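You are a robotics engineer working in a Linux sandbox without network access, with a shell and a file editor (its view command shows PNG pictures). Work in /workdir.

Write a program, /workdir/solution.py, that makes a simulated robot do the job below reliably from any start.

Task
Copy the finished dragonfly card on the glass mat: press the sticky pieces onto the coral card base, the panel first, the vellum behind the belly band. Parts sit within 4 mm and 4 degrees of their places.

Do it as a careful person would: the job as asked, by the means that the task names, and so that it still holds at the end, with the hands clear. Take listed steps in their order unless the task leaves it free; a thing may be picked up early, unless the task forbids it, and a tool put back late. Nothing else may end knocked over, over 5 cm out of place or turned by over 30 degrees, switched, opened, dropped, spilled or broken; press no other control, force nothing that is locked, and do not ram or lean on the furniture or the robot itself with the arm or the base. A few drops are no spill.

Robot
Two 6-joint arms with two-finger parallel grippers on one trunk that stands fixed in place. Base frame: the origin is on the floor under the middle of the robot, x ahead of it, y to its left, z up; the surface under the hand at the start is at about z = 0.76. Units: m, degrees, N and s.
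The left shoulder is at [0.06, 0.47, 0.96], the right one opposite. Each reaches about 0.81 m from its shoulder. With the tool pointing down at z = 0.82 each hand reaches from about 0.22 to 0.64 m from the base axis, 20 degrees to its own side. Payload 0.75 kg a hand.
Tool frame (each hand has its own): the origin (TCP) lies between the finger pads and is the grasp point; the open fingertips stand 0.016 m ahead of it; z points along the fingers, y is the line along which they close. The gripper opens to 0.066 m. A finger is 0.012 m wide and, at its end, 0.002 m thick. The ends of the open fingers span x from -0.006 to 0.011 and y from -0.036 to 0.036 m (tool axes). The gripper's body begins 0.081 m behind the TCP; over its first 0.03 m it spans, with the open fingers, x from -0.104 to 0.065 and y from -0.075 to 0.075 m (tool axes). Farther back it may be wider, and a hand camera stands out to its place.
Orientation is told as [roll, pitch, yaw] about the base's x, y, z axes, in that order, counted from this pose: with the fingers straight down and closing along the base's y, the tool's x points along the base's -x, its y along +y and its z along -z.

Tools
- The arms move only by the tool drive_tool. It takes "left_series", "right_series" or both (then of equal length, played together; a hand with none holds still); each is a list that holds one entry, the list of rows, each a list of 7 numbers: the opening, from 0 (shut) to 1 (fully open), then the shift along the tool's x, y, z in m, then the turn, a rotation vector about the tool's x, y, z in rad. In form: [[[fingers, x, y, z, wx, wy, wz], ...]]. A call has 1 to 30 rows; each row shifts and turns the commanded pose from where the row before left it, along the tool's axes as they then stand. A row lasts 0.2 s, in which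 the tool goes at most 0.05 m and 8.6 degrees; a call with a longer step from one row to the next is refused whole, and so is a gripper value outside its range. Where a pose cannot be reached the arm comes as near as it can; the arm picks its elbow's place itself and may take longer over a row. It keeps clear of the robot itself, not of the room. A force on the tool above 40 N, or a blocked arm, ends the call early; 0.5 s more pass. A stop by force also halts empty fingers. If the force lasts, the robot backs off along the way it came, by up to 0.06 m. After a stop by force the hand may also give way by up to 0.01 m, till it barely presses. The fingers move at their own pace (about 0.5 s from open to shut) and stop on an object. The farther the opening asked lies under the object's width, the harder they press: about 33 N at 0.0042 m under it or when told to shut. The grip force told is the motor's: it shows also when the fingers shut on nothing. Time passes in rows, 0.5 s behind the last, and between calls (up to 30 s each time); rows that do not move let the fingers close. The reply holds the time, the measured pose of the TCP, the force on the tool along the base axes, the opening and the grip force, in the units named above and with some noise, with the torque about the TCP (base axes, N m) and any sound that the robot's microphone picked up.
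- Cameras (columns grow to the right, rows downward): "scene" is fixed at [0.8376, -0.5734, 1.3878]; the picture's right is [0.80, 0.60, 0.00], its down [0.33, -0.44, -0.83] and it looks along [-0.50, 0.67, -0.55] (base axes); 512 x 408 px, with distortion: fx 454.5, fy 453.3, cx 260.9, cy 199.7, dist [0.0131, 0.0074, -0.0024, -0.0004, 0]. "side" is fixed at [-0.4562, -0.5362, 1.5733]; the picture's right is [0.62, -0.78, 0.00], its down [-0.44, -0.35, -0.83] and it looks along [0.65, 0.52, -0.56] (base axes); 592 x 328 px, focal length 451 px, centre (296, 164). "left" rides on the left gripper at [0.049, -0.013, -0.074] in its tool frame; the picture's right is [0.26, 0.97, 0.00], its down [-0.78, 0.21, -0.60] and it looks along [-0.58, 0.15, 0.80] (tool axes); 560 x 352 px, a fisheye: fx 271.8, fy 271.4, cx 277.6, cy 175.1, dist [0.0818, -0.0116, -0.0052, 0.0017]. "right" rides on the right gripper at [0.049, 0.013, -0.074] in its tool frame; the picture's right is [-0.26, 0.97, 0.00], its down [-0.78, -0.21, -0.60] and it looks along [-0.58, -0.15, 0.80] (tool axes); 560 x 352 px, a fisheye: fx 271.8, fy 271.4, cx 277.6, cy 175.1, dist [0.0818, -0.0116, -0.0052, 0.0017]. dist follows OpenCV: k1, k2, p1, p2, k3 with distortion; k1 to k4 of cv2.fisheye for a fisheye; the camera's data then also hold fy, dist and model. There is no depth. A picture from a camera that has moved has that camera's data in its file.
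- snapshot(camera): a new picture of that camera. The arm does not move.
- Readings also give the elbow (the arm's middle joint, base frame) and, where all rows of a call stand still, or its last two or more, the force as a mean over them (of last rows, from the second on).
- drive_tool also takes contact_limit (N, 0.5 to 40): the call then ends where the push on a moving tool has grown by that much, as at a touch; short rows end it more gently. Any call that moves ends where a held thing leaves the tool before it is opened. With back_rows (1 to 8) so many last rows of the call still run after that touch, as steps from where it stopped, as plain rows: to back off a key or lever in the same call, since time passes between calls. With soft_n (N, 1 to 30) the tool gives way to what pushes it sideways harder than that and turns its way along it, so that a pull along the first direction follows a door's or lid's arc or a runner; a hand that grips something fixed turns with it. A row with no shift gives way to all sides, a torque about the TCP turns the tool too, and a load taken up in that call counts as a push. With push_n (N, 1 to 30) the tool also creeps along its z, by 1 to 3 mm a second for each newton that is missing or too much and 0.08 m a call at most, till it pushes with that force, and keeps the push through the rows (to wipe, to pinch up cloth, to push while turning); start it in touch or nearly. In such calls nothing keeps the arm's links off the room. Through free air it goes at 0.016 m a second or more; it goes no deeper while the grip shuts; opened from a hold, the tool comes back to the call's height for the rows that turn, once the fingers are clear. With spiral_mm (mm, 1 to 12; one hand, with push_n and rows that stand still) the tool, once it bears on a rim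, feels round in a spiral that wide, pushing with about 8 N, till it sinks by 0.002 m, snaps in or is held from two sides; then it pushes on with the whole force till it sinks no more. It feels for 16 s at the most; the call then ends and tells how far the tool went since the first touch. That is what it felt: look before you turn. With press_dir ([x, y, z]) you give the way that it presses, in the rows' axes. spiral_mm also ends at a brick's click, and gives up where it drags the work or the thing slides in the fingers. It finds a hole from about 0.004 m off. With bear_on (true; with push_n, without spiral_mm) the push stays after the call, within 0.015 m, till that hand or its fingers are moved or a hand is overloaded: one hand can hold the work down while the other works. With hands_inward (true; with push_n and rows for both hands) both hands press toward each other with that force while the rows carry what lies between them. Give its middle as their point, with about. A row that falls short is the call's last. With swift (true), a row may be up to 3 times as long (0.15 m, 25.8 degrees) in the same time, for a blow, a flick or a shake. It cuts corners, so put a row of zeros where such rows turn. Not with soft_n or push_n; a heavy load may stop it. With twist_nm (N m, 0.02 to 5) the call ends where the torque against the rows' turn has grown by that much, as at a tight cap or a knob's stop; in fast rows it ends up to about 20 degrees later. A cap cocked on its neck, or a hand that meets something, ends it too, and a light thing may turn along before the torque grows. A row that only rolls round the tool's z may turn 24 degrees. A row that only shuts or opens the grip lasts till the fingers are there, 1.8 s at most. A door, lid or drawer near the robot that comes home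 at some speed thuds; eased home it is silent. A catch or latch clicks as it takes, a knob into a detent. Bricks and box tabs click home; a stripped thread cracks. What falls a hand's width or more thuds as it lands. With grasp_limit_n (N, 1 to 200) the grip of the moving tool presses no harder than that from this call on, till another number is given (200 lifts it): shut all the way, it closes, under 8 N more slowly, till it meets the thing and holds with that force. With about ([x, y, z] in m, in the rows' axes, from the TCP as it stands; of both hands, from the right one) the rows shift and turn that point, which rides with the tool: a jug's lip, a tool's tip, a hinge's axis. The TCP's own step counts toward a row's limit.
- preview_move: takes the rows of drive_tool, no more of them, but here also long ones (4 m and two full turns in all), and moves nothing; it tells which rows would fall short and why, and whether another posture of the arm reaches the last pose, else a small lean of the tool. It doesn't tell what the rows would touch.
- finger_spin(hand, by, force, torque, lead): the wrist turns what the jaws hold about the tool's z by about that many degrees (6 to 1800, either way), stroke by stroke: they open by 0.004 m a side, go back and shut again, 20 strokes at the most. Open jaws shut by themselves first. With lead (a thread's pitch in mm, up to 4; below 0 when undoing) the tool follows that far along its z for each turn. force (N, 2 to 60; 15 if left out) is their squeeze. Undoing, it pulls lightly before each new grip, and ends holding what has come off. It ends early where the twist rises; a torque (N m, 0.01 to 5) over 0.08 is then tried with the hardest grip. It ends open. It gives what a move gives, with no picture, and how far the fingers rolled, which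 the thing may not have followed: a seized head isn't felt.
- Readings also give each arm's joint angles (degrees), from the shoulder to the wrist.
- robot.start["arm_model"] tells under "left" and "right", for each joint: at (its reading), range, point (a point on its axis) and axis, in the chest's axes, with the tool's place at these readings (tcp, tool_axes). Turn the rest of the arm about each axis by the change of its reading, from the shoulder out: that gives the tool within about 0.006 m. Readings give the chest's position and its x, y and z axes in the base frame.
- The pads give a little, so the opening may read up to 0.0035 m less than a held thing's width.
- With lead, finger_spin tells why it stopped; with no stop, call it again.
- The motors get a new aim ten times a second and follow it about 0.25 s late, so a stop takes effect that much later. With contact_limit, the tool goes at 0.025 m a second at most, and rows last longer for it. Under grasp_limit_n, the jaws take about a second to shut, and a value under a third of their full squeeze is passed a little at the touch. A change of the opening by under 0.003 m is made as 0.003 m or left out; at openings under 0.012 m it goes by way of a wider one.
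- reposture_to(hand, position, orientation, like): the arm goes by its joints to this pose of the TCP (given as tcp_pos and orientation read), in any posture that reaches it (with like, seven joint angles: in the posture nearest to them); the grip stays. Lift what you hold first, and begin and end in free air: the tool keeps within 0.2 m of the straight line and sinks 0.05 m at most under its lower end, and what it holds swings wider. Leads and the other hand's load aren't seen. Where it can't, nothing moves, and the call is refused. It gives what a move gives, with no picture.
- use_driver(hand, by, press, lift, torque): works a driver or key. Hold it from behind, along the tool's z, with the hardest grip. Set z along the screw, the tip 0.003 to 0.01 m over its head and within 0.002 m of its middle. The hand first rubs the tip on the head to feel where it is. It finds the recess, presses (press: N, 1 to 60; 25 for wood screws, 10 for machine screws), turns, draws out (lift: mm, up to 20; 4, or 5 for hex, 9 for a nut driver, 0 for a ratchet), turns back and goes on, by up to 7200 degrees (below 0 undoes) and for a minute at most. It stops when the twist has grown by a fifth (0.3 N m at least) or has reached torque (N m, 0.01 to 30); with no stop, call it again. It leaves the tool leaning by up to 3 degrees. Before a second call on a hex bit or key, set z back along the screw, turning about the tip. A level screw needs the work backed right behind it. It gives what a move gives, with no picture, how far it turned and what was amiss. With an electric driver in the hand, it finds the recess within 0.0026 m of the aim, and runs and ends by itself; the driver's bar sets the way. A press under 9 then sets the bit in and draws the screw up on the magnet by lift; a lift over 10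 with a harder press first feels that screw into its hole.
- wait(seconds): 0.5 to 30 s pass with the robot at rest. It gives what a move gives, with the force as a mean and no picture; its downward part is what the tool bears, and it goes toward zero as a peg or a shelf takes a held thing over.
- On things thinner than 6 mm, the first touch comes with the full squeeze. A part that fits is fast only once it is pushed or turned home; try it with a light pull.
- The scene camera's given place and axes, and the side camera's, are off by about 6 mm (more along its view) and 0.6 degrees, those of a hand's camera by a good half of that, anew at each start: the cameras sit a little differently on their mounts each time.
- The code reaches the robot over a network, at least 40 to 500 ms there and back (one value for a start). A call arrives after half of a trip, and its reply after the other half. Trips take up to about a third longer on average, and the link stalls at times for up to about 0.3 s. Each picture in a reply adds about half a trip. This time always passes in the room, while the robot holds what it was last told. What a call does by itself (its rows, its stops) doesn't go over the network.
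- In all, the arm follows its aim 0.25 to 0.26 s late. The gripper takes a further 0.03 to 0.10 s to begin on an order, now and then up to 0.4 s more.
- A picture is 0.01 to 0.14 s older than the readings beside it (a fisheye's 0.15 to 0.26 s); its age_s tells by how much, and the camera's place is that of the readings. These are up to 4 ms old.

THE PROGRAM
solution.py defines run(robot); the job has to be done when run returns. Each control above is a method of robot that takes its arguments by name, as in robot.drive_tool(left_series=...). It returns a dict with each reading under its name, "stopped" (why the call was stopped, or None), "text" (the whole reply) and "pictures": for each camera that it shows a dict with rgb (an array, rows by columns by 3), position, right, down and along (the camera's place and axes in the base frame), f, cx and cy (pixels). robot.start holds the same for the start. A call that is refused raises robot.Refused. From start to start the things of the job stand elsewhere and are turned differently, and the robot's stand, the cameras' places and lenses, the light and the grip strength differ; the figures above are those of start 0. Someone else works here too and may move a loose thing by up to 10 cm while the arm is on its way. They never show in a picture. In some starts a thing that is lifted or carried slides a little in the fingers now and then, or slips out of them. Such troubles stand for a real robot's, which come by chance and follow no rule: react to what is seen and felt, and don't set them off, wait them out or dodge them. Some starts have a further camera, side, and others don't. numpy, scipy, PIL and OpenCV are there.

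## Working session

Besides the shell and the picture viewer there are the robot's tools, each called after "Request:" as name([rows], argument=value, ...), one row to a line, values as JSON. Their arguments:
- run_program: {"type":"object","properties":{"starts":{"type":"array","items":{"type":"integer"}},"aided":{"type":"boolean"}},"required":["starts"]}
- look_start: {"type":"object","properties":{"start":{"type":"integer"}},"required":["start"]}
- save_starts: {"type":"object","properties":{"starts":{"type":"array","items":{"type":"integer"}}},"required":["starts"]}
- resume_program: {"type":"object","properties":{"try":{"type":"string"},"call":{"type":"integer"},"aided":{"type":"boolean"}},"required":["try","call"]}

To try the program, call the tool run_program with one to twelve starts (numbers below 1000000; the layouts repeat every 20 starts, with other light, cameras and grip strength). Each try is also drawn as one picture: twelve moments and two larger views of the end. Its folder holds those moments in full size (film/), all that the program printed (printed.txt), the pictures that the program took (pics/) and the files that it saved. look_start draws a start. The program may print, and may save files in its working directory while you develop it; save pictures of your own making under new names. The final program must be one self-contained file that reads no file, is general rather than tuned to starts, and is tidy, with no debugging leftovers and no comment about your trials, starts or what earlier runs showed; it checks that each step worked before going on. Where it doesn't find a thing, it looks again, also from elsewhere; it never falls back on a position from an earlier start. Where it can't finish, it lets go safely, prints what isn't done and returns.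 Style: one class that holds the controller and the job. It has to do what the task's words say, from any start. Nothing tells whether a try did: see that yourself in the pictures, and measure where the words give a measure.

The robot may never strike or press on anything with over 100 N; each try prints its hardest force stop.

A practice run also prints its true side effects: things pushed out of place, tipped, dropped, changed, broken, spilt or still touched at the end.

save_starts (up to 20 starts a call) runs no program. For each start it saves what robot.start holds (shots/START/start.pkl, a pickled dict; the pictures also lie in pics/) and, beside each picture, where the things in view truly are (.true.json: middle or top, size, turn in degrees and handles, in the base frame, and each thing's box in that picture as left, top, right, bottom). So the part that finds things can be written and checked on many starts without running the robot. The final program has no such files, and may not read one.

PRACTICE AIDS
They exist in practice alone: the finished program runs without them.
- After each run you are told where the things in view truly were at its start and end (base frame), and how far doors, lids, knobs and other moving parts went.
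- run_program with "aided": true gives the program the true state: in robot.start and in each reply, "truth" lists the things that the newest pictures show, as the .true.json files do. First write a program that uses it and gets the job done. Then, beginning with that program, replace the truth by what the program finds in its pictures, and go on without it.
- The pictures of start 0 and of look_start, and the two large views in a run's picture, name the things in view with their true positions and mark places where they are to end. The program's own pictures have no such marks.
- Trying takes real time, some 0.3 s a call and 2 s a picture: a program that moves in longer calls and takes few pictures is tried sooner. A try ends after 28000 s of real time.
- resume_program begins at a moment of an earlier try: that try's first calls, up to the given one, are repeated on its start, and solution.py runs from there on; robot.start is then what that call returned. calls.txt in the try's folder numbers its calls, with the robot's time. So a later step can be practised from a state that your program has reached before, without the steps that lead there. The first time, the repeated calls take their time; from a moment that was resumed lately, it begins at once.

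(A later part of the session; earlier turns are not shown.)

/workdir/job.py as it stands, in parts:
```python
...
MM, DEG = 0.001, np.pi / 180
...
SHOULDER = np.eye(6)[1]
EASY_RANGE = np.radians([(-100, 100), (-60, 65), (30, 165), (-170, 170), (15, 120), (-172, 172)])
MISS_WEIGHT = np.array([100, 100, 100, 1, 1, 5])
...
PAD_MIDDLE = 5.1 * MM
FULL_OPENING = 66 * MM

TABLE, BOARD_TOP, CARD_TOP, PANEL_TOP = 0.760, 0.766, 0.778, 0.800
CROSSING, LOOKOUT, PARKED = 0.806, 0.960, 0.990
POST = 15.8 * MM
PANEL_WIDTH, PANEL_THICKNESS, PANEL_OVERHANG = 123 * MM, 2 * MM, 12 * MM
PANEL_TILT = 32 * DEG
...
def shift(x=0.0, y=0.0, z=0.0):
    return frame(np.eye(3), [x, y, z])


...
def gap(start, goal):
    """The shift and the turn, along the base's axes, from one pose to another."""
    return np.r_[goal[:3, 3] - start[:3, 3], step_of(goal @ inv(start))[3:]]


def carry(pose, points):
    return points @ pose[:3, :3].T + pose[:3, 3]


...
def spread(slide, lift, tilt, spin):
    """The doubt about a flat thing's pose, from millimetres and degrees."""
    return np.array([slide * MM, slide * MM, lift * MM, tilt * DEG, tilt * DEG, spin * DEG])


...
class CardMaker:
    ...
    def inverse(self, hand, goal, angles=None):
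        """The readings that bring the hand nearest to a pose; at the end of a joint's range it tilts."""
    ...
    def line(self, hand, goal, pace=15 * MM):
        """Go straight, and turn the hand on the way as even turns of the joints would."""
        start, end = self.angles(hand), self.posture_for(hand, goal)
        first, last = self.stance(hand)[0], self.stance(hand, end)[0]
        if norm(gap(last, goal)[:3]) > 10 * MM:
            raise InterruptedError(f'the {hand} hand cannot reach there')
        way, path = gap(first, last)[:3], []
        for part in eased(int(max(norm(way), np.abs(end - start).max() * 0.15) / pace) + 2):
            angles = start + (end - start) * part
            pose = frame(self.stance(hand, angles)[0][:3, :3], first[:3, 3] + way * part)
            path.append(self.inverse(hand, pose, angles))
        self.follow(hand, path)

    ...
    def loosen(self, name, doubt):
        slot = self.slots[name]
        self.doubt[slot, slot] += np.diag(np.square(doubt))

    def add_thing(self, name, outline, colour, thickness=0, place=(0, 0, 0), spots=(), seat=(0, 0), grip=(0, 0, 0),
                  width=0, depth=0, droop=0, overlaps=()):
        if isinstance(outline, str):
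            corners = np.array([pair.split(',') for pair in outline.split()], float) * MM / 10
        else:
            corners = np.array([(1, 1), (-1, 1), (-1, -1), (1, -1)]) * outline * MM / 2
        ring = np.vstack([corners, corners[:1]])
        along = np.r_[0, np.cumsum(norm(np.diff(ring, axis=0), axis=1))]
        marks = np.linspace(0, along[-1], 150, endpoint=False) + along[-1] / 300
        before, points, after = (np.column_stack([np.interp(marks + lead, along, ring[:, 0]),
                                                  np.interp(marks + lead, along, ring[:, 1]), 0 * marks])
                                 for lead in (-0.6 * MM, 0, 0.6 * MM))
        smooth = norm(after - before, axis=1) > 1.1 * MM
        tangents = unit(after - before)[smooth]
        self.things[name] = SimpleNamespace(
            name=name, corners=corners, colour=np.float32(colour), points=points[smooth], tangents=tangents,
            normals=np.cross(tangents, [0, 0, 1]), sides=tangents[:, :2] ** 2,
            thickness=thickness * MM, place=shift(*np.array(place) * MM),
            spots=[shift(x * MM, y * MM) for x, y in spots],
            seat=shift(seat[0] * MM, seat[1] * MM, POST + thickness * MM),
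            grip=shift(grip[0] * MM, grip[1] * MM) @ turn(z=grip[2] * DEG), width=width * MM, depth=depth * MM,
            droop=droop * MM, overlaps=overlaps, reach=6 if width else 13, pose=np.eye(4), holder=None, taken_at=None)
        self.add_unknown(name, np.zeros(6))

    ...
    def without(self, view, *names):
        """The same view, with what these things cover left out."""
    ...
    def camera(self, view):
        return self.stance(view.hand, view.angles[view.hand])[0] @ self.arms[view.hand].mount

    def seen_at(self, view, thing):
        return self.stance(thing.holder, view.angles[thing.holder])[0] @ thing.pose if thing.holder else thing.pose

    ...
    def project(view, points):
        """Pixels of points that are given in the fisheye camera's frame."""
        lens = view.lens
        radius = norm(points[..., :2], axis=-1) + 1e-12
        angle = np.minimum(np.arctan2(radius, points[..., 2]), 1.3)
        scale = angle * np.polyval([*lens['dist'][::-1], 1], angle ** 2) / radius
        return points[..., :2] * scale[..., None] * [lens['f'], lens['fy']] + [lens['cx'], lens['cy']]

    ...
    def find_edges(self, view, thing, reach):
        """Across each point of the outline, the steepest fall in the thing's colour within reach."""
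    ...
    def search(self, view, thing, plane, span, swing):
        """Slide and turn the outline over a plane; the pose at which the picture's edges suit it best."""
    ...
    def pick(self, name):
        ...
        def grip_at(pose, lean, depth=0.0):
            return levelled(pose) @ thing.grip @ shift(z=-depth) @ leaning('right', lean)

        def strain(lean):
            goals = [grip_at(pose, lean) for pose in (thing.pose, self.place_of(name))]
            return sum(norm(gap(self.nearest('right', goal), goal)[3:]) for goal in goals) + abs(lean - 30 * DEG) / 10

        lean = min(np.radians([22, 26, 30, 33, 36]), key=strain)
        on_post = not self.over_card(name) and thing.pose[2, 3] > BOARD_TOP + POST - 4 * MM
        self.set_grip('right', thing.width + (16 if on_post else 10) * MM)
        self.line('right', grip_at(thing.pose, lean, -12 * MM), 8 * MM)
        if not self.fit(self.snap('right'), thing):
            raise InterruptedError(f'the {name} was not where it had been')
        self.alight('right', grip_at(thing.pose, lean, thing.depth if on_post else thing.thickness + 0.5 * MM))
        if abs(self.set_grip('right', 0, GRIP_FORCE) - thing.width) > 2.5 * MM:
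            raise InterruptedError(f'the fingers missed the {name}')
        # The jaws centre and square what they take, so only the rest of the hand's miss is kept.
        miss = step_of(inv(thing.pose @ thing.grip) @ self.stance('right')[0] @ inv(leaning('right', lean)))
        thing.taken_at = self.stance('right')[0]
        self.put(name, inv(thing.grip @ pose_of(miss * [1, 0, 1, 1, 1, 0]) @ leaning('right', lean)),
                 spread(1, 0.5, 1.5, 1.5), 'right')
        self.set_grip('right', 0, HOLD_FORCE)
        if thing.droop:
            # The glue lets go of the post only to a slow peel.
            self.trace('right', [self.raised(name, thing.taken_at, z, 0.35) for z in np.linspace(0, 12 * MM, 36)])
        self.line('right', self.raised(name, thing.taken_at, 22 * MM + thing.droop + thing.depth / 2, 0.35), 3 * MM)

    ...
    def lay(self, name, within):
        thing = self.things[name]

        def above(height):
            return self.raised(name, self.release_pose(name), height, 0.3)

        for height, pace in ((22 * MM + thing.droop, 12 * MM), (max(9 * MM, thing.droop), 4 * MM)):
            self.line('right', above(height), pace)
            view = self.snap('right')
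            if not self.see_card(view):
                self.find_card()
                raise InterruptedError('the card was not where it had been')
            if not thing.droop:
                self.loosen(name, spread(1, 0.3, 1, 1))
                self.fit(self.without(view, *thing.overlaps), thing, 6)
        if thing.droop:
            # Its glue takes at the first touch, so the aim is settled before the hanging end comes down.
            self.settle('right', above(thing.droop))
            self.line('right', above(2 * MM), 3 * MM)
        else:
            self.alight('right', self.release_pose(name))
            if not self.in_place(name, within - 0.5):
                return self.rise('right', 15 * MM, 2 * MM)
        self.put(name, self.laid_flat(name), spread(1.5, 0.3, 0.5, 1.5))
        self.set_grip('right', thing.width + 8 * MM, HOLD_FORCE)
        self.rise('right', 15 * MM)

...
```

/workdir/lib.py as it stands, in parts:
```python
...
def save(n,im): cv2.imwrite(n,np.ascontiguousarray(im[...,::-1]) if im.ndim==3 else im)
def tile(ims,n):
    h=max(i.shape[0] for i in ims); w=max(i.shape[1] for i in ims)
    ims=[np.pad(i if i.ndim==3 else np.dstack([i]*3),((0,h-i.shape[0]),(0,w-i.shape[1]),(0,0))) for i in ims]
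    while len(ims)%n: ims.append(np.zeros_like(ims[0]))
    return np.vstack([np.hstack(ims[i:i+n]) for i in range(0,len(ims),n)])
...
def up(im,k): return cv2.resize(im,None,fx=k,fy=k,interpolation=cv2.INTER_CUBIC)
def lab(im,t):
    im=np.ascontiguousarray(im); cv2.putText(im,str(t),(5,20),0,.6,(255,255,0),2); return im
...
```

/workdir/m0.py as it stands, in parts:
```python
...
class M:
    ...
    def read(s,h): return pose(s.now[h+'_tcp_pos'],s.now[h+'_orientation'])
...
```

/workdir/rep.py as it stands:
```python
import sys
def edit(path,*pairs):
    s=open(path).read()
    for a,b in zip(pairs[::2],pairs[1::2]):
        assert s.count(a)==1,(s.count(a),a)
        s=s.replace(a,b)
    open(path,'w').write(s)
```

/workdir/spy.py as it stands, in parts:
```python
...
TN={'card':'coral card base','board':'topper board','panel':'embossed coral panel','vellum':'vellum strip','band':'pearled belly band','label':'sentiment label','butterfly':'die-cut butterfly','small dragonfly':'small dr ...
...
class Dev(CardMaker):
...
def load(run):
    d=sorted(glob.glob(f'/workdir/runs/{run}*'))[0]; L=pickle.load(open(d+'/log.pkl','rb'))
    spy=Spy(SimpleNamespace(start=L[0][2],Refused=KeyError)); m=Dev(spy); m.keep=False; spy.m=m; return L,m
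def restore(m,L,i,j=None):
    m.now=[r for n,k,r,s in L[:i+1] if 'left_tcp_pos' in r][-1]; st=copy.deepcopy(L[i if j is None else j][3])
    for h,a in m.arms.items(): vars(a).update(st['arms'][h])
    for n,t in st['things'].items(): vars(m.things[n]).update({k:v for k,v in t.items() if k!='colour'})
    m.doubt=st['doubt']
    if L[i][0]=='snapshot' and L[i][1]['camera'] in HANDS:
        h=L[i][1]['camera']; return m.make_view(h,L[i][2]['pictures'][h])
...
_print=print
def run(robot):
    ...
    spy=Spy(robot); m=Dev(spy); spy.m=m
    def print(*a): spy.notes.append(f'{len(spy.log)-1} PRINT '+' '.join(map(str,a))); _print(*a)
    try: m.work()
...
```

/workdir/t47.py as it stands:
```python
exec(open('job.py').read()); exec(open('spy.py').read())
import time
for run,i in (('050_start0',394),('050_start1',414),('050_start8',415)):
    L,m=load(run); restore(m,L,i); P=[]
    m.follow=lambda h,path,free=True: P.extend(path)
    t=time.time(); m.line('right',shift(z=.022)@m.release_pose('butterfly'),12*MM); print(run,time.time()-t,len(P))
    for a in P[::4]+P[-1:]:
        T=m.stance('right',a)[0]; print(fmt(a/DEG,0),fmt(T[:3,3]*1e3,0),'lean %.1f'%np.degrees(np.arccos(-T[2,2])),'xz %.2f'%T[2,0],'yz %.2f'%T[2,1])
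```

```bash
cd /workdir; cat > /tmp/ed.py <<'E'
from rep import edit
edit('job.py',
'''            path.append(self.inverse(hand, pose, angles))
''','''            arch = np.clip(POST_TOP + 12 * MM - carry(pose, HOUSING)[:, 2].min(), 0, room * part * (1 - part))
            path.append(self.inverse(hand, shift(z=arch) @ pose, angles))
''',
'''        way, path = gap(first, last)[:3], []
''','''        way, path = gap(first, last)[:3], []
        room = max(0, norm(way) - 0.08)
''',
'''"""Go straight, and turn the hand on the way as even turns of the joints would."""''',
'''"""Go straight, turning as even turns of the joints would; a long way arches where the housing hangs low."""''',
"FULL_OPENING = 66 * MM\n","FULL_OPENING = 66 * MM\nHOUSING = np.array([(-102, -75, -97), (-102, 75, -97)]) * MM\n",
"TABLE, BOARD_TOP, CARD_TOP, PANEL_TOP = 0.760, 0.766, 0.778, 0.800","TABLE, BOARD_TOP, CARD_TOP, POST_TOP, PANEL_TOP = 0.760, 0.766, 0.778, 0.7818, 0.800",
"POST = 15.8 * MM\n","",
"POST + thickness * MM)","POST_TOP - BOARD_TOP + thickness * MM)",
"BOARD_TOP + POST - 4 * MM","POST_TOP - 4 * MM",
"(-60, 65)","(-60, 67)",
"spread(1, 0.5, 1.5, 1.5), 'right')","spread(1, 0.5, 0.5, 1.5), 'right')",
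"self.loosen(name, spread(1, 0.3, 1, 1))","self.loosen(name, spread(1, 0.3, 0.2, 1))",
)
edit('spy.py',"spy.notes.append(f'{len(spy.log)-1} PRINT '+' '.join(map(str,a))); _print(*a)","'TRUTH' in str(a) or spy.notes.append(f'{len(spy.log)-1} PRINT '+' '.join(map(str,a))); _print(len(spy.log)-1,*a)")
E
python /tmp/ed.py; python t47.py | head -12;  cat job.py spy.py > solution.py
```

```text
050_start0 0.05988168716430664 34
[37 7 147 145 15 25] [314 -229 805] lean 37.2 xz 0.60 yz -0.00
[38 10 145 143 19 27] [321 -209 805] lean 39.9 xz 0.64 yz -0.03
[38 16 138 135 24 34] [336 -168 805] lean 44.3 xz 0.69 yz -0.10
[39 22 127 117 27 52] [356 -113 815] lean 47.6 xz 0.72 yz -0.17
[41 29 110 94 28 77] [379 -51 817] lean 47.6 xz 0.71 yz -0.22
[45 39 92 69 28 106] [401 11 809] lean 44.4 xz 0.66 yz -0.22
[49 47 73 42 29 137] [421 65 804] lean 40.6 xz 0.63 yz -0.18
[53 55 57 22 32 161] [436 106 804] lean 39.1 xz 0.62 yz -0.12
[55 59 47 12 35 172] [443 126 804] lean 39.2 xz 0.63 yz -0.09
[55 60 47 12 35 172] [443 127 804] lean 39.2 xz 0.63 yz -0.08
050_start1 0.06613945960998535 36
```

Request:
run_program(starts=[2,3,5,6,9,11], aided=true)

```text
start 2: the program ran to its end; ended at 990 s after 458 calls; force stops 0; side effects: none; picture: runs/051_start2/film.png
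truly, at the start (base frame, m): embossed coral panel middle [0.349, 0.212, 0.799], turned -92.0 degrees; vellum strip middle [0.289, -0.234, 0.782], turned -91.0 degrees; pearled belly band middle [0.344, -0.235, 0.783], turned -91.0 degrees; sentiment label middle [0.398, -0.29, 0.783], turned -91.0 degrees; die-cut butterfly middle [0.312, -0.333, 0.784], turned -91.0 degrees; small dragonfly middle [0.447, -0.288, 0.784], turned -91.0 degrees; large dragonfly middle [0.42, -0.184, 0.784], turned -91.0 degrees; coral card base middle [0.385, 0.0, 0.777], turned -90.0 degrees; yellow blending tool middle [0.56, -0.355, 0.796], turned -90.0 degrees; card platform middle [0.385, 0.0, 0.769], turned -90.0 degrees; topper board middle [0.364, -0.235, 0.771], turned -91.0 degrees; panel board middle [0.349, 0.212, 0.779], turned -92.0 degrees; coral dye pad lid middle [0.6, -0.25, 0.778], turned -66.0 degrees; pink dye pad lid middle [0.584, -0.213, 0.778], turned -66.0 degrees; wooden stamp middle [0.535, -0.455, 0.772], turned -82.0 degrees; pink blending tool middle [0.63, -0.355, 0.796], turned -90.0 degrees
truly, at the end (base frame, m): embossed coral panel middle [0.385, -0.003, 0.779], turned -89.0 degrees; vellum strip middle [0.34, -0.002, 0.78], turned -90.0 degrees; pearled belly band middle [0.34, -0.001, 0.781], turned -90.0 degrees; sentiment label middle [0.433, -0.037, 0.781], turned -90.0 degrees; die-cut butterfly middle [0.443, 0.029, 0.782], turned -91.0 degrees; small dragonfly middle [0.397, -0.035, 0.782], turned -89.0 degrees; large dragonfly middle [0.358, 0.026, 0.783], turned -90.0 degrees; topper board middle [0.363, -0.235, 0.771], turned -91.0 degrees; panel board middle [0.349, 0.212, 0.779], turned -92.0 degrees; pink dye pad lid middle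 [0.584, -0.213, 0.778], turned -66.0 degrees; coral card base middle [0.385, -0.002, 0.777], turned -90.0 degrees; pink dye ink pad middle [0.584, -0.213, 0.773], turned -66.0 degrees; yellow blending tool middle [0.56, -0.355, 0.796], turned -90.0 degrees; card platform middle [0.385, -0.002, 0.769], turned -90.0 degrees; coral dye pad lid middle [0.6, -0.25, 0.778], turned -66.0 degrees; coral dye ink pad middle [0.6, -0.25, 0.773], turned -66.0 degrees
truly, parts that move: orange card flap turns from 0 (shut) to 178 (open) degrees: -0 at the start, -0 to -0 on the way, -0 at the end; leaf folder flap turns from 0 (shut) to 178 (open) degrees: -0 at the start, -0 to -0 on the way, -0 at the end; peach card blank front turns from 0 (shut) to 178 (open) degrees: 2.4 at the start, 2.4 to 2.4 on the way, 2.4 at the end; dragonfly greeting card front turns from 0 (shut) to 178 (open) degrees: -0 at the start, -0 to -0 on the way, -0 at the end
456 The card is finished.
459 calls 990.3 s panel(1,0,1) vellu(-0,-1,0) band(-1,-1,0) large(0,1,0) label(1,-1,0) small(1,0,1) butte(-0,1,-1)

start 3: the program ran to its end; ended at 966 s after 507 calls; force stops 0; side effects: none; picture: runs/051_start3/film.png
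truly, at the start (base frame, m): embossed coral panel middle [0.361, 0.217, 0.799], turned -93.0 degrees; vellum strip middle [0.291, -0.24, 0.782], turned -82.0 degrees; pearled belly band middle [0.345, -0.233, 0.783], turned -82.0 degrees; sentiment label middle [0.407, -0.28, 0.783], turned -82.0 degrees; die-cut butterfly middle [0.329, -0.334, 0.784], turned -82.0 degrees; small dragonfly middle [0.455, -0.27, 0.784], turned -82.0 degrees; large dragonfly middle [0.413, -0.171, 0.784], turned -82.0 degrees; coral card base middle [0.385, 0.0, 0.777], turned -90.0 degrees; card platform middle [0.385, 0.0, 0.769], turned -90.0 degrees; panel board middle [0.361, 0.217, 0.779], turned -93.0 degrees; topper board middle [0.365, -0.23, 0.771], turned -82.0 degrees; yellow blending tool middle [0.56, -0.355, 0.796], turned -90.0 degrees; wooden stamp middle [0.535, -0.455, 0.772], turned -82.0 degrees; pink dye pad lid middle [0.584, -0.206, 0.778], turned -67.0 degrees; coral dye pad lid middle [0.6, -0.243, 0.778], turned -67.0 degrees; orange card flap middle [0.632, -0.075, 0.768], turned to -0.0 degrees (shut 0.0, open 178.0)
truly, at the end (base frame, m): embossed coral panel middle [0.385, -0.003, 0.779], turned -89.0 degrees; vellum strip middle [0.339, 0.0, 0.78], turned -90.0 degrees; pearled belly band middle [0.341, -0.001, 0.781], turned -90.0 degrees; sentiment label middle [0.435, -0.036, 0.781], turned -90.0 degrees; die-cut butterfly middle [0.442, 0.028, 0.782], turned -90.0 degrees; small dragonfly middle [0.395, -0.036, 0.782], turned -89.0 degrees; large dragonfly middle [0.357, 0.028, 0.783], turned -90.0 degrees; panel board middle [0.361, 0.217, 0.779], turned -93.0 degrees; topper board middle [0.364, -0.227, 0.771], turned -83.0 degrees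; pink dye pad lid middle [0.584, -0.206, 0.778], turned -67.0 degrees; coral card base middle [0.385, -0.002, 0.777], turned -90.0 degrees; pink dye ink pad middle [0.584, -0.206, 0.773], turned -67.0 degrees; card platform middle [0.385, -0.001, 0.769], turned -90.0 degrees; coral dye pad lid middle [0.6, -0.243, 0.778], turned -67.0 degrees; yellow blending tool middle [0.56, -0.355, 0.796], turned -90.0 degrees; coral dye ink pad middle [0.6, -0.243, 0.773], turned -67.0 degrees
truly, parts that move: orange card flap turns from 0 (shut) to 178 (open) degrees: -0 at the start, -0 to -0 on the way, -0 at the end; peach card blank front turns from 0 (shut) to 178 (open) degrees: 2.4 at the start, 2.4 to 2.4 on the way, 2.4 at the end; leaf folder flap turns from 0 (shut) to 178 (open) degrees: -0 at the start, -0 to -0 on the way, -0 at the end; dragonfly greeting card front turns from 0 (shut) to 178 (open) degrees: -0 at the start, -0 to -0 on the way, -0 at the end
323 Working on the label: stopped in row 6 (right hand): the held thing left the tool; the commanded pose is now the measured one.
505 The card is finished.
508 calls 966.0 s panel(1,0,1) vellu(-2,-2,0) band(-1,0,0) large(-2,0,0) label(-0,1,0) small(2,-2,1) butte(1,-0,0)

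start 5: the program ran to its end; ended at 862 s after 449 calls; force stops 0; side effects: none; picture: runs/051_start5/film.png
truly, at the start (base frame, m): embossed coral panel middle [0.362, 0.301, 0.799], turned -93.0 degrees; vellum strip middle [0.291, -0.137, 0.782], turned -91.0 degrees; pearled belly band middle [0.346, -0.138, 0.783], turned -91.0 degrees; sentiment label middle [0.4, -0.195, 0.783], turned -91.0 degrees; die-cut butterfly middle [0.314, -0.236, 0.784], turned -91.0 degrees; small dragonfly middle [0.449, -0.194, 0.784], turned -91.0 degrees; large dragonfly middle [0.424, -0.089, 0.784], turned -91.0 degrees; topper board middle [0.366, -0.139, 0.771], turned -91.0 degrees; coral card base middle [0.385, 0.1, 0.777], turned -90.0 degrees; card platform middle [0.385, 0.1, 0.769], turned -90.0 degrees; panel board middle [0.362, 0.301, 0.779], turned -93.0 degrees; yellow blending tool middle [0.56, -0.255, 0.796], turned -90.0 degrees; pink dye pad lid middle [0.581, -0.122, 0.778], turned -66.0 degrees; pink dye ink pad middle [0.581, -0.122, 0.773], turned -66.0 degrees; coral dye pad lid middle [0.598, -0.159, 0.778], turned -66.0 degrees; wooden stamp middle [0.535, -0.355, 0.772], turned -82.0 degrees
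truly, at the end (base frame, m): embossed coral panel middle [0.387, 0.097, 0.779], turned -89.0 degrees; vellum strip middle [0.341, 0.098, 0.78], turned -90.0 degrees; pearled belly band middle [0.341, 0.1, 0.781], turned -90.0 degrees; sentiment label middle [0.435, 0.064, 0.781], turned -90.0 degrees; die-cut butterfly middle [0.442, 0.129, 0.782], turned -89.0 degrees; small dragonfly middle [0.397, 0.068, 0.782], turned -89.0 degrees; large dragonfly middle [0.357, 0.126, 0.783], turned -90.0 degrees; topper board middle [0.367, -0.138, 0.771], turned -92.0 degrees; panel board middle [0.362, 0.301, 0.779], turned -93.0 degrees; pink dye pad lid middle [0.581, -0.122, 0.778], turned -66.0 degrees; pink dye ink pad middle [0.581, -0.122, 0.773], turned -66.0 degrees; coral card base middle [0.385, 0.098, 0.777], turned -90.0 degrees; yellow blending tool middle [0.56, -0.255, 0.796], turned -90.0 degrees; card platform middle [0.385, 0.099, 0.769], turned -90.0 degrees; coral dye pad lid middle [0.598, -0.159, 0.778], turned -66.0 degrees; coral dye ink pad middle [0.598, -0.159, 0.773], turned -66.0 degrees
truly, parts that move: leaf folder flap turns from 0 (shut) to 178 (open) degrees: -0 at the start, -0 to -0 on the way, -0 at the end; flower folder flap turns from 0 (shut) to 178 (open) degrees: -0 at the start, -0 to -0 on the way, -0 at the end; orange card flap turns from 0 (shut) to 178 (open) degrees: -0 at the start, -0 to -0 on the way, -0 at the end; peach card blank front turns from 0 (shut) to 178 (open) degrees: 2.4 at the start, 2.4 to 2.4 on the way, 2.4 at the end; dragonfly greeting card front turns from 0 (shut) to 178 (open) degrees: -0 at the start, -0 to -0 on the way, -0 at the end
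447 The card is finished.
450 calls 862.5 s panel(1,2,1) vellu(0,0,0) band(-2,0,0) large(1,0,0) label(-0,1,0) small(-2,0,1) butte(-0,-0,1)

start 6: the program ran to its end; ended at 899 s after 467 calls; force stops 0; side effects: none; picture: runs/051_start6/film.png
truly, at the start (base frame, m): embossed coral panel middle [0.377, 0.312, 0.799], turned -90.0 degrees; vellum strip middle [0.284, -0.157, 0.782], turned -90.0 degrees; pearled belly band middle [0.339, -0.157, 0.783], turned -90.0 degrees; sentiment label middle [0.394, -0.212, 0.783], turned -90.0 degrees; die-cut butterfly middle [0.309, -0.255, 0.784], turned -90.0 degrees; small dragonfly middle [0.443, -0.209, 0.784], turned -90.0 degrees; large dragonfly middle [0.415, -0.105, 0.784], turned -90.0 degrees; coral card base middle [0.385, 0.1, 0.777], turned -90.0 degrees; card platform middle [0.385, 0.1, 0.769], turned -90.0 degrees; topper board middle [0.359, -0.157, 0.771], turned -90.0 degrees; panel board middle [0.377, 0.312, 0.779], turned -90.0 degrees; orange card flap middle [0.637, 0.015, 0.768], turned to -0.0 degrees (shut 0.0, open 178.0); pink dye pad lid middle [0.594, -0.117, 0.778], turned -65.0 degrees; pink dye ink pad middle [0.594, -0.117, 0.773], turned -65.0 degrees; orange greeting card middle [0.679, 0.003, 0.767], turned -110.0 degrees; yellow blending tool middle [0.56, -0.255, 0.796], turned -90.0 degrees
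truly, at the end (base frame, m): embossed coral panel middle [0.386, 0.098, 0.779], turned -89.0 degrees; vellum strip middle [0.341, 0.098, 0.78], turned -90.0 degrees; pearled belly band middle [0.343, 0.099, 0.781], turned -90.0 degrees; sentiment label middle [0.436, 0.063, 0.781], turned -90.0 degrees; die-cut butterfly middle [0.442, 0.129, 0.782], turned -89.0 degrees; small dragonfly middle [0.397, 0.065, 0.782], turned -89.0 degrees; large dragonfly middle [0.355, 0.127, 0.784], turned -90.0 degrees; panel board middle [0.377, 0.312, 0.779], turned -90.0 degrees; topper board middle [0.359, -0.157, 0.771], turned -90.0 degrees; coral card base middle [0.386, 0.099, 0.777], turned -90.0 degrees; pink dye pad lid middle [0.594, -0.117, 0.778], turned -65.0 degrees; card platform middle [0.385, 0.099, 0.769], turned -90.0 degrees; yellow blending tool middle [0.56, -0.255, 0.796], turned -90.0 degrees; pink dye ink pad middle [0.594, -0.117, 0.773], turned -65.0 degrees; coral dye pad lid middle [0.611, -0.154, 0.778], turned -65.0 degrees; coral dye ink pad middle [0.611, -0.154, 0.773], turned -65.0 degrees
truly, parts that move: orange card flap turns from 0 (shut) to 178 (open) degrees: -0 at the start, -0 to -0 on the way, -0 at the end; leaf folder flap turns from 0 (shut) to 178 (open) degrees: -0 at the start, -0 to -0 on the way, -0 at the end; flower folder flap turns from 0 (shut) to 178 (open) degrees: -0 at the start, -0 to -0 on the way, -0 at the end; peach card blank front turns from 0 (shut) to 178 (open) degrees: 2.4 at the start, 2.4 to 2.4 on the way, 2.4 at the end; dragonfly greeting card front turns from 0 (shut) to 178 (open) degrees: -0 at the start, -0 to -0 on the way, -0 at the end
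465 The card is finished.
468 calls 898.6 s panel(1,0,1) vellu(1,-1,0) band(0,1,0) large(1,-3,0) label(2,1,0) small(2,-1,1) butte(1,-1,1)

start 9: the program ran to its end; ended at 1120 s after 495 calls; force stops 0; side effects: none; picture: runs/051_start9/film.png
truly, at the start (base frame, m): embossed coral panel middle [0.378, 0.287, 0.799], turned -90.0 degrees; vellum strip middle [0.29, -0.133, 0.782], turned -87.0 degrees; pearled belly band middle [0.345, -0.131, 0.783], turned -87.0 degrees; sentiment label middle [0.403, -0.183, 0.783], turned -87.0 degrees; die-cut butterfly middle [0.32, -0.23, 0.784], turned -87.0 degrees; small dragonfly middle [0.451, -0.179, 0.784], turned -87.0 degrees; large dragonfly middle [0.419, -0.076, 0.784], turned -87.0 degrees; topper board middle [0.365, -0.13, 0.771], turned -87.0 degrees; coral card base middle [0.385, 0.1, 0.777], turned -90.0 degrees; card platform middle [0.385, 0.1, 0.769], turned -90.0 degrees; yellow blending tool middle [0.56, -0.255, 0.796], turned -90.0 degrees; pink dye pad lid middle [0.589, -0.107, 0.778], turned -66.0 degrees; pink dye ink pad middle [0.589, -0.107, 0.773], turned -66.0 degrees; coral dye pad lid middle [0.606, -0.144, 0.778], turned -66.0 degrees; coral dye ink pad middle [0.606, -0.144, 0.773], turned -66.0 degrees; panel board middle [0.378, 0.287, 0.779], turned -90.0 degrees
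truly, at the end (base frame, m): embossed coral panel middle [0.387, 0.097, 0.779], turned -90.0 degrees; vellum strip middle [0.341, 0.1, 0.78], turned -90.0 degrees; pearled belly band middle [0.342, 0.1, 0.781], turned -90.0 degrees; sentiment label middle [0.435, 0.064, 0.781], turned -90.0 degrees; die-cut butterfly middle [0.442, 0.13, 0.782], turned -89.0 degrees; small dragonfly middle [0.398, 0.068, 0.782], turned -89.0 degrees; large dragonfly middle [0.357, 0.127, 0.783], turned -90.0 degrees; topper board middle [0.365, -0.129, 0.771], turned -88.0 degrees; panel board middle [0.378, 0.287, 0.779], turned -90.0 degrees; coral card base middle [0.386, 0.099, 0.777], turned -90.0 degrees; pink dye pad lid middle [0.589, -0.107, 0.778], turned -66.0 degrees; pink dye ink pad middle [0.589, -0.107, 0.773], turned -66.0 degrees; card platform middle [0.385, 0.099, 0.769], turned -90.0 degrees; yellow blending tool middle [0.56, -0.255, 0.796], turned -90.0 degrees; coral dye pad lid middle [0.606, -0.144, 0.778], turned -66.0 degrees; coral dye ink pad middle [0.606, -0.144, 0.773], turned -66.0 degrees
truly, parts that move: leaf folder flap turns from 0 (shut) to 178 (open) degrees: -0 at the start, -0 to -0 on the way, -0 at the end; orange card flap turns from 0 (shut) to 178 (open) degrees: -0 at the start, -0 to -0 on the way, -0 at the end; flower folder flap turns from 0 (shut) to 178 (open) degrees: -0 at the start, -0 to -0 on the way, -0 at the end; peach card blank front turns from 0 (shut) to 178 (open) degrees: 2.4 at the start, 2.4 to 2.4 on the way, 2.4 at the end; dragonfly greeting card front turns from 0 (shut) to 178 (open) degrees: -0 at the start, -0 to -0 on the way, -0 at the end
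493 The card is finished.
496 calls 1119.3 s panel(2,1,0) vellu(-1,-1,0) band(-1,0,0) large(1,-1,0) label(1,0,0) small(-1,0,1) butte(-0,-1,1)

start 11: the program ran to its end; ended at 921 s after 465 calls; force stops 0; side effects: none; picture: runs/051_start11/film.png
truly, at the start (base frame, m): embossed coral panel middle [0.368, 0.226, 0.799], turned -93.0 degrees; vellum strip middle [0.311, -0.207, 0.782], turned -84.0 degrees; pearled belly band middle [0.366, -0.201, 0.783], turned -84.0 degrees; sentiment label middle [0.426, -0.25, 0.783], turned -84.0 degrees; die-cut butterfly middle [0.346, -0.302, 0.784], turned -84.0 degrees; small dragonfly middle [0.475, -0.243, 0.784], turned -84.0 degrees; large dragonfly middle [0.437, -0.142, 0.784], turned -84.0 degrees; coral card base middle [0.385, 0.05, 0.777], turned -90.0 degrees; card platform middle [0.385, 0.05, 0.769], turned -90.0 degrees; panel board middle [0.368, 0.226, 0.779], turned -93.0 degrees; topper board middle [0.386, -0.199, 0.771], turned -84.0 degrees; yellow blending tool middle [0.56, -0.305, 0.796], turned -90.0 degrees; wooden stamp middle [0.535, -0.405, 0.772], turned -82.0 degrees; pink blending tool middle [0.63, -0.305, 0.796], turned -90.0 degrees; orange card flap middle [0.642, -0.022, 0.768], turned to -0.0 degrees (shut 0.0, open 178.0); wooden stamp middle [0.6, -0.39, 0.772], turned -96.0 degrees
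truly, at the end (base frame, m): embossed coral panel middle [0.386, 0.047, 0.779], turned -89.0 degrees; vellum strip middle [0.341, 0.05, 0.78], turned -90.0 degrees; pearled belly band middle [0.342, 0.048, 0.781], turned -89.0 degrees; sentiment label middle [0.434, 0.014, 0.781], turned -90.0 degrees; die-cut butterfly middle [0.444, 0.078, 0.782], turned -90.0 degrees; small dragonfly middle [0.396, 0.015, 0.782], turned -89.0 degrees; large dragonfly middle [0.356, 0.077, 0.783], turned -90.0 degrees; topper board middle [0.385, -0.198, 0.771], turned -85.0 degrees; panel board middle [0.368, 0.226, 0.779], turned -93.0 degrees; coral card base middle [0.385, 0.048, 0.777], turned -90.0 degrees; pink dye pad lid middle [0.595, -0.153, 0.778], turned -67.0 degrees; card platform middle [0.385, 0.049, 0.769], turned -90.0 degrees; yellow blending tool middle [0.56, -0.305, 0.796], turned -90.0 degrees; pink dye ink pad middle [0.595, -0.153, 0.773], turned -67.0 degrees; coral dye pad lid middle [0.612, -0.191, 0.778], turned -67.0 degrees; coral dye ink pad middle [0.612, -0.191, 0.773], turned -67.0 degrees
truly, parts that move: orange card flap turns from 0 (shut) to 178 (open) degrees: -0 at the start, -0 to -0 on the way, -0 at the end; leaf folder flap turns from 0 (shut) to 178 (open) degrees: -0 at the start, -0 to -0 on the way, -0 at the end; peach card blank front turns from 0 (shut) to 178 (open) degrees: 2.4 at the start, 2.4 to 2.4 on the way, 2.4 at the end; flower folder flap turns from 0 (shut) to 178 (open) degrees: -0 at the start, -0 to -0 on the way, -0 at the end; dragonfly greeting card front turns from 0 (shut) to 178 (open) degrees: -0 at the start, -0 to -0 on the way, -0 at the end
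463 The card is finished.
466 calls 921.2 s panel(1,1,1) vellu(-2,0,0) band(0,1,1) large(-0,-1,0) label(-0,0,0) small(1,-1,1) butte(1,2,0)
```

```bash
cd /workdir; cp job.py job_v3.py; sed -n '/attach label/,/press label/p' runs/051_start3/notes.txt | cut -c1-170; cat > summ.py <<'E'
import sys,glob,re,collections
for d in sorted(sum((glob.glob(f'/workdir/runs/{a}*') for a in sys.argv[1:]),[])):
    try: N=open(d+'/notes.txt').read().split('\n')
    except: continue
    picks=collections.Counter(re.search(r'pick (.*) t=',l).group(1)[:5] for l in N if re.search(r'\d pick .* t=',l))
    lays=collections.Counter(re.search(r'lay[ _](.*) t=',l).group(1)[:5] for l in N if re.search(r'\d lay[ _].* t=',l))
    pr=collections.Counter(re.search(r'press (.*) t=',l).group(1)[:5] for l in N if re.search(r'\d press .* t=',l))
    fails=[' '.join(l.split()[:1]+l.split()[3:4]+[l.split('FAIL')[1].split()[0]]) for l in N if 'FAIL' in l]
    print(d.split('/')[-1],'picks',{k:v for k,v in picks.items() if v>1},'lays',{k:v for k,v in lays.items() if v>1},'press',{k:v for k,v in pr.items() if v>1},'| '+'; '.join(fails))
E
python summ.py 050 051
```

```text
310 attach label t=604
310 find_topper label t=604
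312   fit r label ok 1.00 [405.8 -280.1 784.4 -0.1 -0.0 -82.9] d [-2.0 -0.4 0.1 -0.1 -0.0 -0.4] T[0.406, -0.277, 0.783] -83.0 t0
312  in_place label False [242.9 -28.4 1.9 -0.1 -0.0 7.3]
312 pick label t=609
313   grip r 29.0 -> 0.0289 0.1
315   fit r label ok 1.00 [406.2 -279.7 784.4 -0.1 0.0 -82.9] d [-0.4 0.4 -0.0 -0.0 0.0 0.0] T[0.406, -0.277, 0.783] -83.0 t0
319   alight 4 [-0.1 -0.4 -0.3 -0.5 0.0 -0.2]
320   grip r 0.0 -> 0.0133 4.5
321   grip r 0.0 -> 0.0129 9.5
322 lay label t=627
323 STOPPED stopped in row 6 (right hand): the held thing left the tool; the commanded pose is now the measured one
323 PRINT Working on the label: stopped in row 6 (right hand): the held thing left the tool; the commanded pose is now the measured one.
323 RECOVER
324   grip r 8.0 -> 0.0082 0.0
325 find_topper label t=633
327   grip r 66.0 -> 0.0655 0.2
328   fit r label FAIL 0.04 [410.9 -246.9 779.6 0.0 -0.0 -84.7] d [-0.3 2.7 -0.9 0.0 -0.0 -0.8] T[0.407, -0.265, 0.783] -83.0 t0
328   fit r label ok 1.00 [406.3 -268.4 783.9 -1.4 -0.2 -83.4] d [-0.2 0.2 3.4 -1.4 -0.2 0.5] T[0.407, -0.265, 0.783] -83.0 t0
328  in_place label False [231.3 -27.8 1.5 -1.4 -0.3 6.8]
328 pick label t=636
329   grip r 29.0 -> 0.0289 0.1
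331   fit r label ok 1.00 [406.3 -268.4 783.8 -2.1 -0.6 -83.4] d [-0.0 0.0 -0.1 -0.7 -0.4 0.0] T[0.407, -0.265, 0.783] -83.0 t0
337   alight 6 [-1.0 -1.5 -0.8 -0.3 0.6 -0.4]
338   grip r 0.0 -> 0.0129 7.0
339   grip r 0.0 -> 0.0129 9.8
340 lay label t=658
342   fit r card ok 0.97 [386.2 -3.5 777.8 0.0 -0.0 -90.4] d [0.7 -0.3 -0.0 -0.0 0.0 -0.2] T[0.385, -0.002, 0.777] -90.0 t0
342   fit r label FAIL 0.50 [432.0 -37.3 805.6 -1.0 0.1 -89.5] d [-0.1 -0.0 0.0 -0.0 0.0 0.7] T[0.43, -0.035, 0.804] -89.0 t0
344   fit r card ok 1.00 [386.5 -3.6 777.8 0.0 -0.0 -90.5] d [0.1 0.3 0.0 -0.0 0.0 -0.1] T[0.385, -0.002, 0.777] -90.0 t0
344   fit r label ok 0.98 [435.8 -37.0 791.5 0.2 -0.1 -90.0] d [-0.2 -0.1 -0.1 -0.1 0.1 0.5] T[0.435, -0.035, 0.79] -90.0 t2
352   alight 8 [0.4 -2.0 -1.2 -0.0 -0.1 -0.6]
352  in_place label False [2.0 0.4 1.3 0.1 -0.0 -0.6]
353 lay label t=682
355   fit r card ok 1.00 [386.3 -3.4 777.8 0.0 -0.0 -90.5] d [-0.1 -0.2 0.0 -0.0 0.0 0.0] T[0.385, -0.002, 0.777] -90.0 t0
355   fit r label FAIL 0.50 [435.0 -38.1 808.2 0.0 0.1 -90.1] d [0.0 0.1 0.0 -0.0 0.1 0.2] T[0.434, -0.036, 0.807] -90.0 t1
357   fit r card ok 1.00 [386.8 -3.3 777.8 0.0 -0.0 -90.4] d [-0.1 0.4 -0.0 0.0 -0.0 0.1] T[0.385, -0.002, 0.777] -90.0 t0
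357   fit r label ok 0.97 [431.6 -39.1 788.7 -0.3 -0.4 -90.3] d [-0.3 -0.1 -0.6 -0.1 0.1 -0.2] T[0.431, -0.037, 0.789] -90.0 t1
360   alight 3 [1.2 -0.2 0.9 -0.1 -0.2 -0.3]
360  in_place label True [0.2 1.2 2.7 0.2 -0.1 -0.3]
361   grip r 21.0 -> 0.0207 0.0
362 find_topper label t=696
365   grip r 66.0 -> 0.0659 0.1
366   fit r card ok 0.98 [386.3 -3.2 777.8 0.0 -0.0 -90.6] d [-0.1 -0.4 -0.0 -0.0 0.0 -0.2] T[0.385, -0.002, 0.777] -90.0 t0
366   fit r label ok 1.00 [436.4 -38.0 782.5 -0.1 0.0 -91.0] d [-0.1 0.0 0.2 -0.1 0.0 -0.3] T[0.436, -0.036, 0.781] -90.0 t0
366  in_place label True [0.1 1.9 0.2 -0.1 0.0 -0.4]
366 press label t=701
050_start0 picks {} lays {'butte': 2} press {} | 311 label 0.50; 397 card 0.00; 401 butterfly 0.55
050_start1 picks {} lays {'band': 2, 'butte': 2} press {} | 135 vellum 0.12; 335 label 0.50; 417 card 0.00
050_start18 picks {'band': 2} lays {'band': 2} press {} | 143 vellum 0.50; 226 band 0.27; 226 band 0.31; 230 band 0.02; 230 band 0.16; 252 band 0.08; 254 band 0.38; 373 label 0.50; 465 butterfly 0.45
050_start8 picks {'butte': 2} lays {'butte': 2} press {} | 326 label 0.50; 418 butterfly 0.51; 449 butterfly 0.51
051_start11 picks {} lays {'label': 2} press {} | 322 label 0.50; 335 label 0.50; 436 butterfly 0.31
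051_start2 picks {} lays {} press {} | 334 label 0.50
051_start3 picks {'label': 2} lays {'label': 3, 'small': 2, 'butte': 2} press {} | 228 band 0.58; 328 label 0.04; 342 label 0.50; 355 label 0.50
051_start5 picks {} lays {'large': 2, 'label': 2} press {} | 315 label 0.50; 317 label 0.50; 329 label 0.50
051_start6 picks {} lays {'butte': 3} press {} | 326 label 0.50; 422 butterfly 0.49; 437 butterfly 0.50
051_start9 picks {'butte': 2} lays {'small': 2, 'butte': 2} press {} | 142 vellum 0.42; 324 label 0.50; 430 butterfly 0.14; 432 butterfly 0.15; 441 butterfly 0.15; 458 butterfly 0.50
```

```bash
cd /workdir; sed -n '/attach butt/,$p' runs/051_start9/notes.txt | grep -v "grip\|card" | cut -c1-170; cat > crop.py <<'E'
exec(open('job.py').read()); exec(open('spy.py').read())
import lib
ims=[]; R=int(sys.argv[1]); k=int(sys.argv[2]); nc=int(sys.argv[3])
for a in sys.argv[4:]:
    run,i,n=a.split(':'); i=int(i); n=[x for x in TN if x.startswith(n)][0]
    L,m=load(run); v=restore(m,L,i,i+1); t=m.things[n]
    e=m.find_edges(m.without(v,*t.overlaps),t,2)
    px=m.project(v,carry(inv(m.camera(v))@m.seen_at(v,t),t.points)); c=px.mean(0).astype(int)
    im=lib.up(v.lens['rgb'],k); hit=np.zeros(len(px),bool); hit[e.found]=abs(e.miss)<.9
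    for u,h,iv in zip(px,hit,e.in_view):
        if iv: cv2.circle(im,tuple(int(x*k+(k-1)/2) for x in u),1,(0,255,0) if h else (0,0,255),-1)
    x0,y0=np.clip(c[0]-R,0,560-2*R)*k,np.clip(c[1]-R,0,352-2*R)*k
    ims.append(lib.lab(im[y0:y0+2*R*k,x0:x0+2*R*k],a[4:]))
lib.save('v/a.png',lib.tile(ims,nc))
E
python crop.py 90 2 4 051_start9:430:butt 051_start9:432:butt 051_start9:441:butt 051_start9:458:butt 051_start11:436:butt 051_start6:422:butt 051_start5:315:lab 051_start5:317:lab
```

```text
411 attach butterfly t=924
411 find_topper butterfly t=924
413   fit r butterfly ok 1.00 [324.3 -230.5 786.4 -0.0 0.0 -88.0] d [1.1 -0.3 0.6 -0.0 0.0 -0.5] T[0.32, -0.229, 0.784] -88.0 t0
413  in_place butterfly False [361.3 -120.1 2.7 -0.1 0.0 2.1]
413 pick butterfly t=930
416   fit r butterfly ok 0.92 [323.3 -229.8 786.7 -0.1 0.1 -87.8] d [-0.8 -1.0 0.3 -0.0 0.1 0.2] T[0.32, -0.229, 0.784] -88.0 t0
424   alight 8 [0.4 0.9 0.0 -0.0 0.3 -0.8]
427 lay butterfly t=969
430   fit r butterfly FAIL 0.14 [449.1 124.9 802.9 -2.1 5.0 -87.1] d [1.0 1.5 -0.1 0.0 0.0 2.8] T[0.448, 0.13, 0.802] -89.0 t5
432   fit r butterfly FAIL 0.15 [445.7 129.0 796.1 -2.0 5.6 -86.4] d [1.1 1.1 -0.1 0.0 0.0 3.2] T[0.445, 0.134, 0.795] -89.0 t6
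435   alight 3 [-0.3 -1.2 -1.8 0.2 0.0 0.2]
435  in_place butterfly True [1.3 -0.3 0.2 -2.2 5.1 0.5]
437 find_topper butterfly t=993
441   fit r butterfly FAIL 0.15 [443.2 127.5 783.8 -0.0 0.0 -90.2] d [0.9 -0.8 0.0 -0.0 0.0 -0.7] T[0.444, 0.133, 0.782] -89.0 t0
441   fit r butterfly ok 0.97 [446.3 133.7 784.9 0.4 0.5 -88.8] d [0.2 -0.0 1.2 0.4 0.5 0.6] T[0.444, 0.133, 0.782] -89.0 t0
441  in_place butterfly False [-3.5 1.7 1.2 0.4 0.5 1.0]
441 pick butterfly t=999
444   fit r butterfly ok 0.90 [446.4 133.6 784.8 0.5 0.4 -88.8] d [0.1 0.1 -0.1 0.1 -0.1 0.0] T[0.444, 0.133, 0.782] -89.0 t0
453   alight 9 [0.3 0.5 0.5 3.5 0.7 1.3]
456 lay butterfly t=1032
458   fit r butterfly FAIL 0.50 [445.3 132.8 809.5 -1.3 2.5 -89.3] d [-0.8 0.1 -1.2 -0.2 -0.4 0.3] T[0.444, 0.132, 0.808] -89.0 t3
460   fit r butterfly ok 0.85 [443.6 128.7 792.5 -1.2 1.8 -89.6] d [-0.4 0.1 -0.5 -0.1 -0.1 -0.0] T[0.442, 0.128, 0.79] -89.0 t3
470   alight 10 [0.1 0.7 -1.5 -0.2 0.0 0.1]
470  in_place butterfly True [-0.7 0.1 0.9 -0.9 1.7 0.2]
472 find_topper butterfly t=1062
476   fit r butterfly ok 1.00 [444.4 130.6 784.2 -0.0 0.1 -88.8] d [0.3 -0.1 0.5 -0.0 0.1 0.8] T[0.443, 0.13, 0.782] -89.0 t0
476  in_place butterfly True [-0.6 -0.2 0.5 -0.1 0.1 0.9]
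476 press butterfly t=1069
485   alight 7 [1.4 -0.1 0.9 8.1 -8.4 -0.5]
487   bear 8 [-1.1 -1.7 -2.3 -0.8 -1.0 0.5] z 5.6 [6.93, 9.36, 18.44]
493   fit r butterfly ok 1.00 [444.2 129.6 784.5 -0.0 0.2 -88.6] d [0.9 -0.2 0.3 -0.0 0.1 0.2] T[0.442, 0.13, 0.782] -89.0 t0
493  in_place butterfly True [-0.1 -0.3 0.8 -0.1 0.2 1.1]
493 park right t=1110
```

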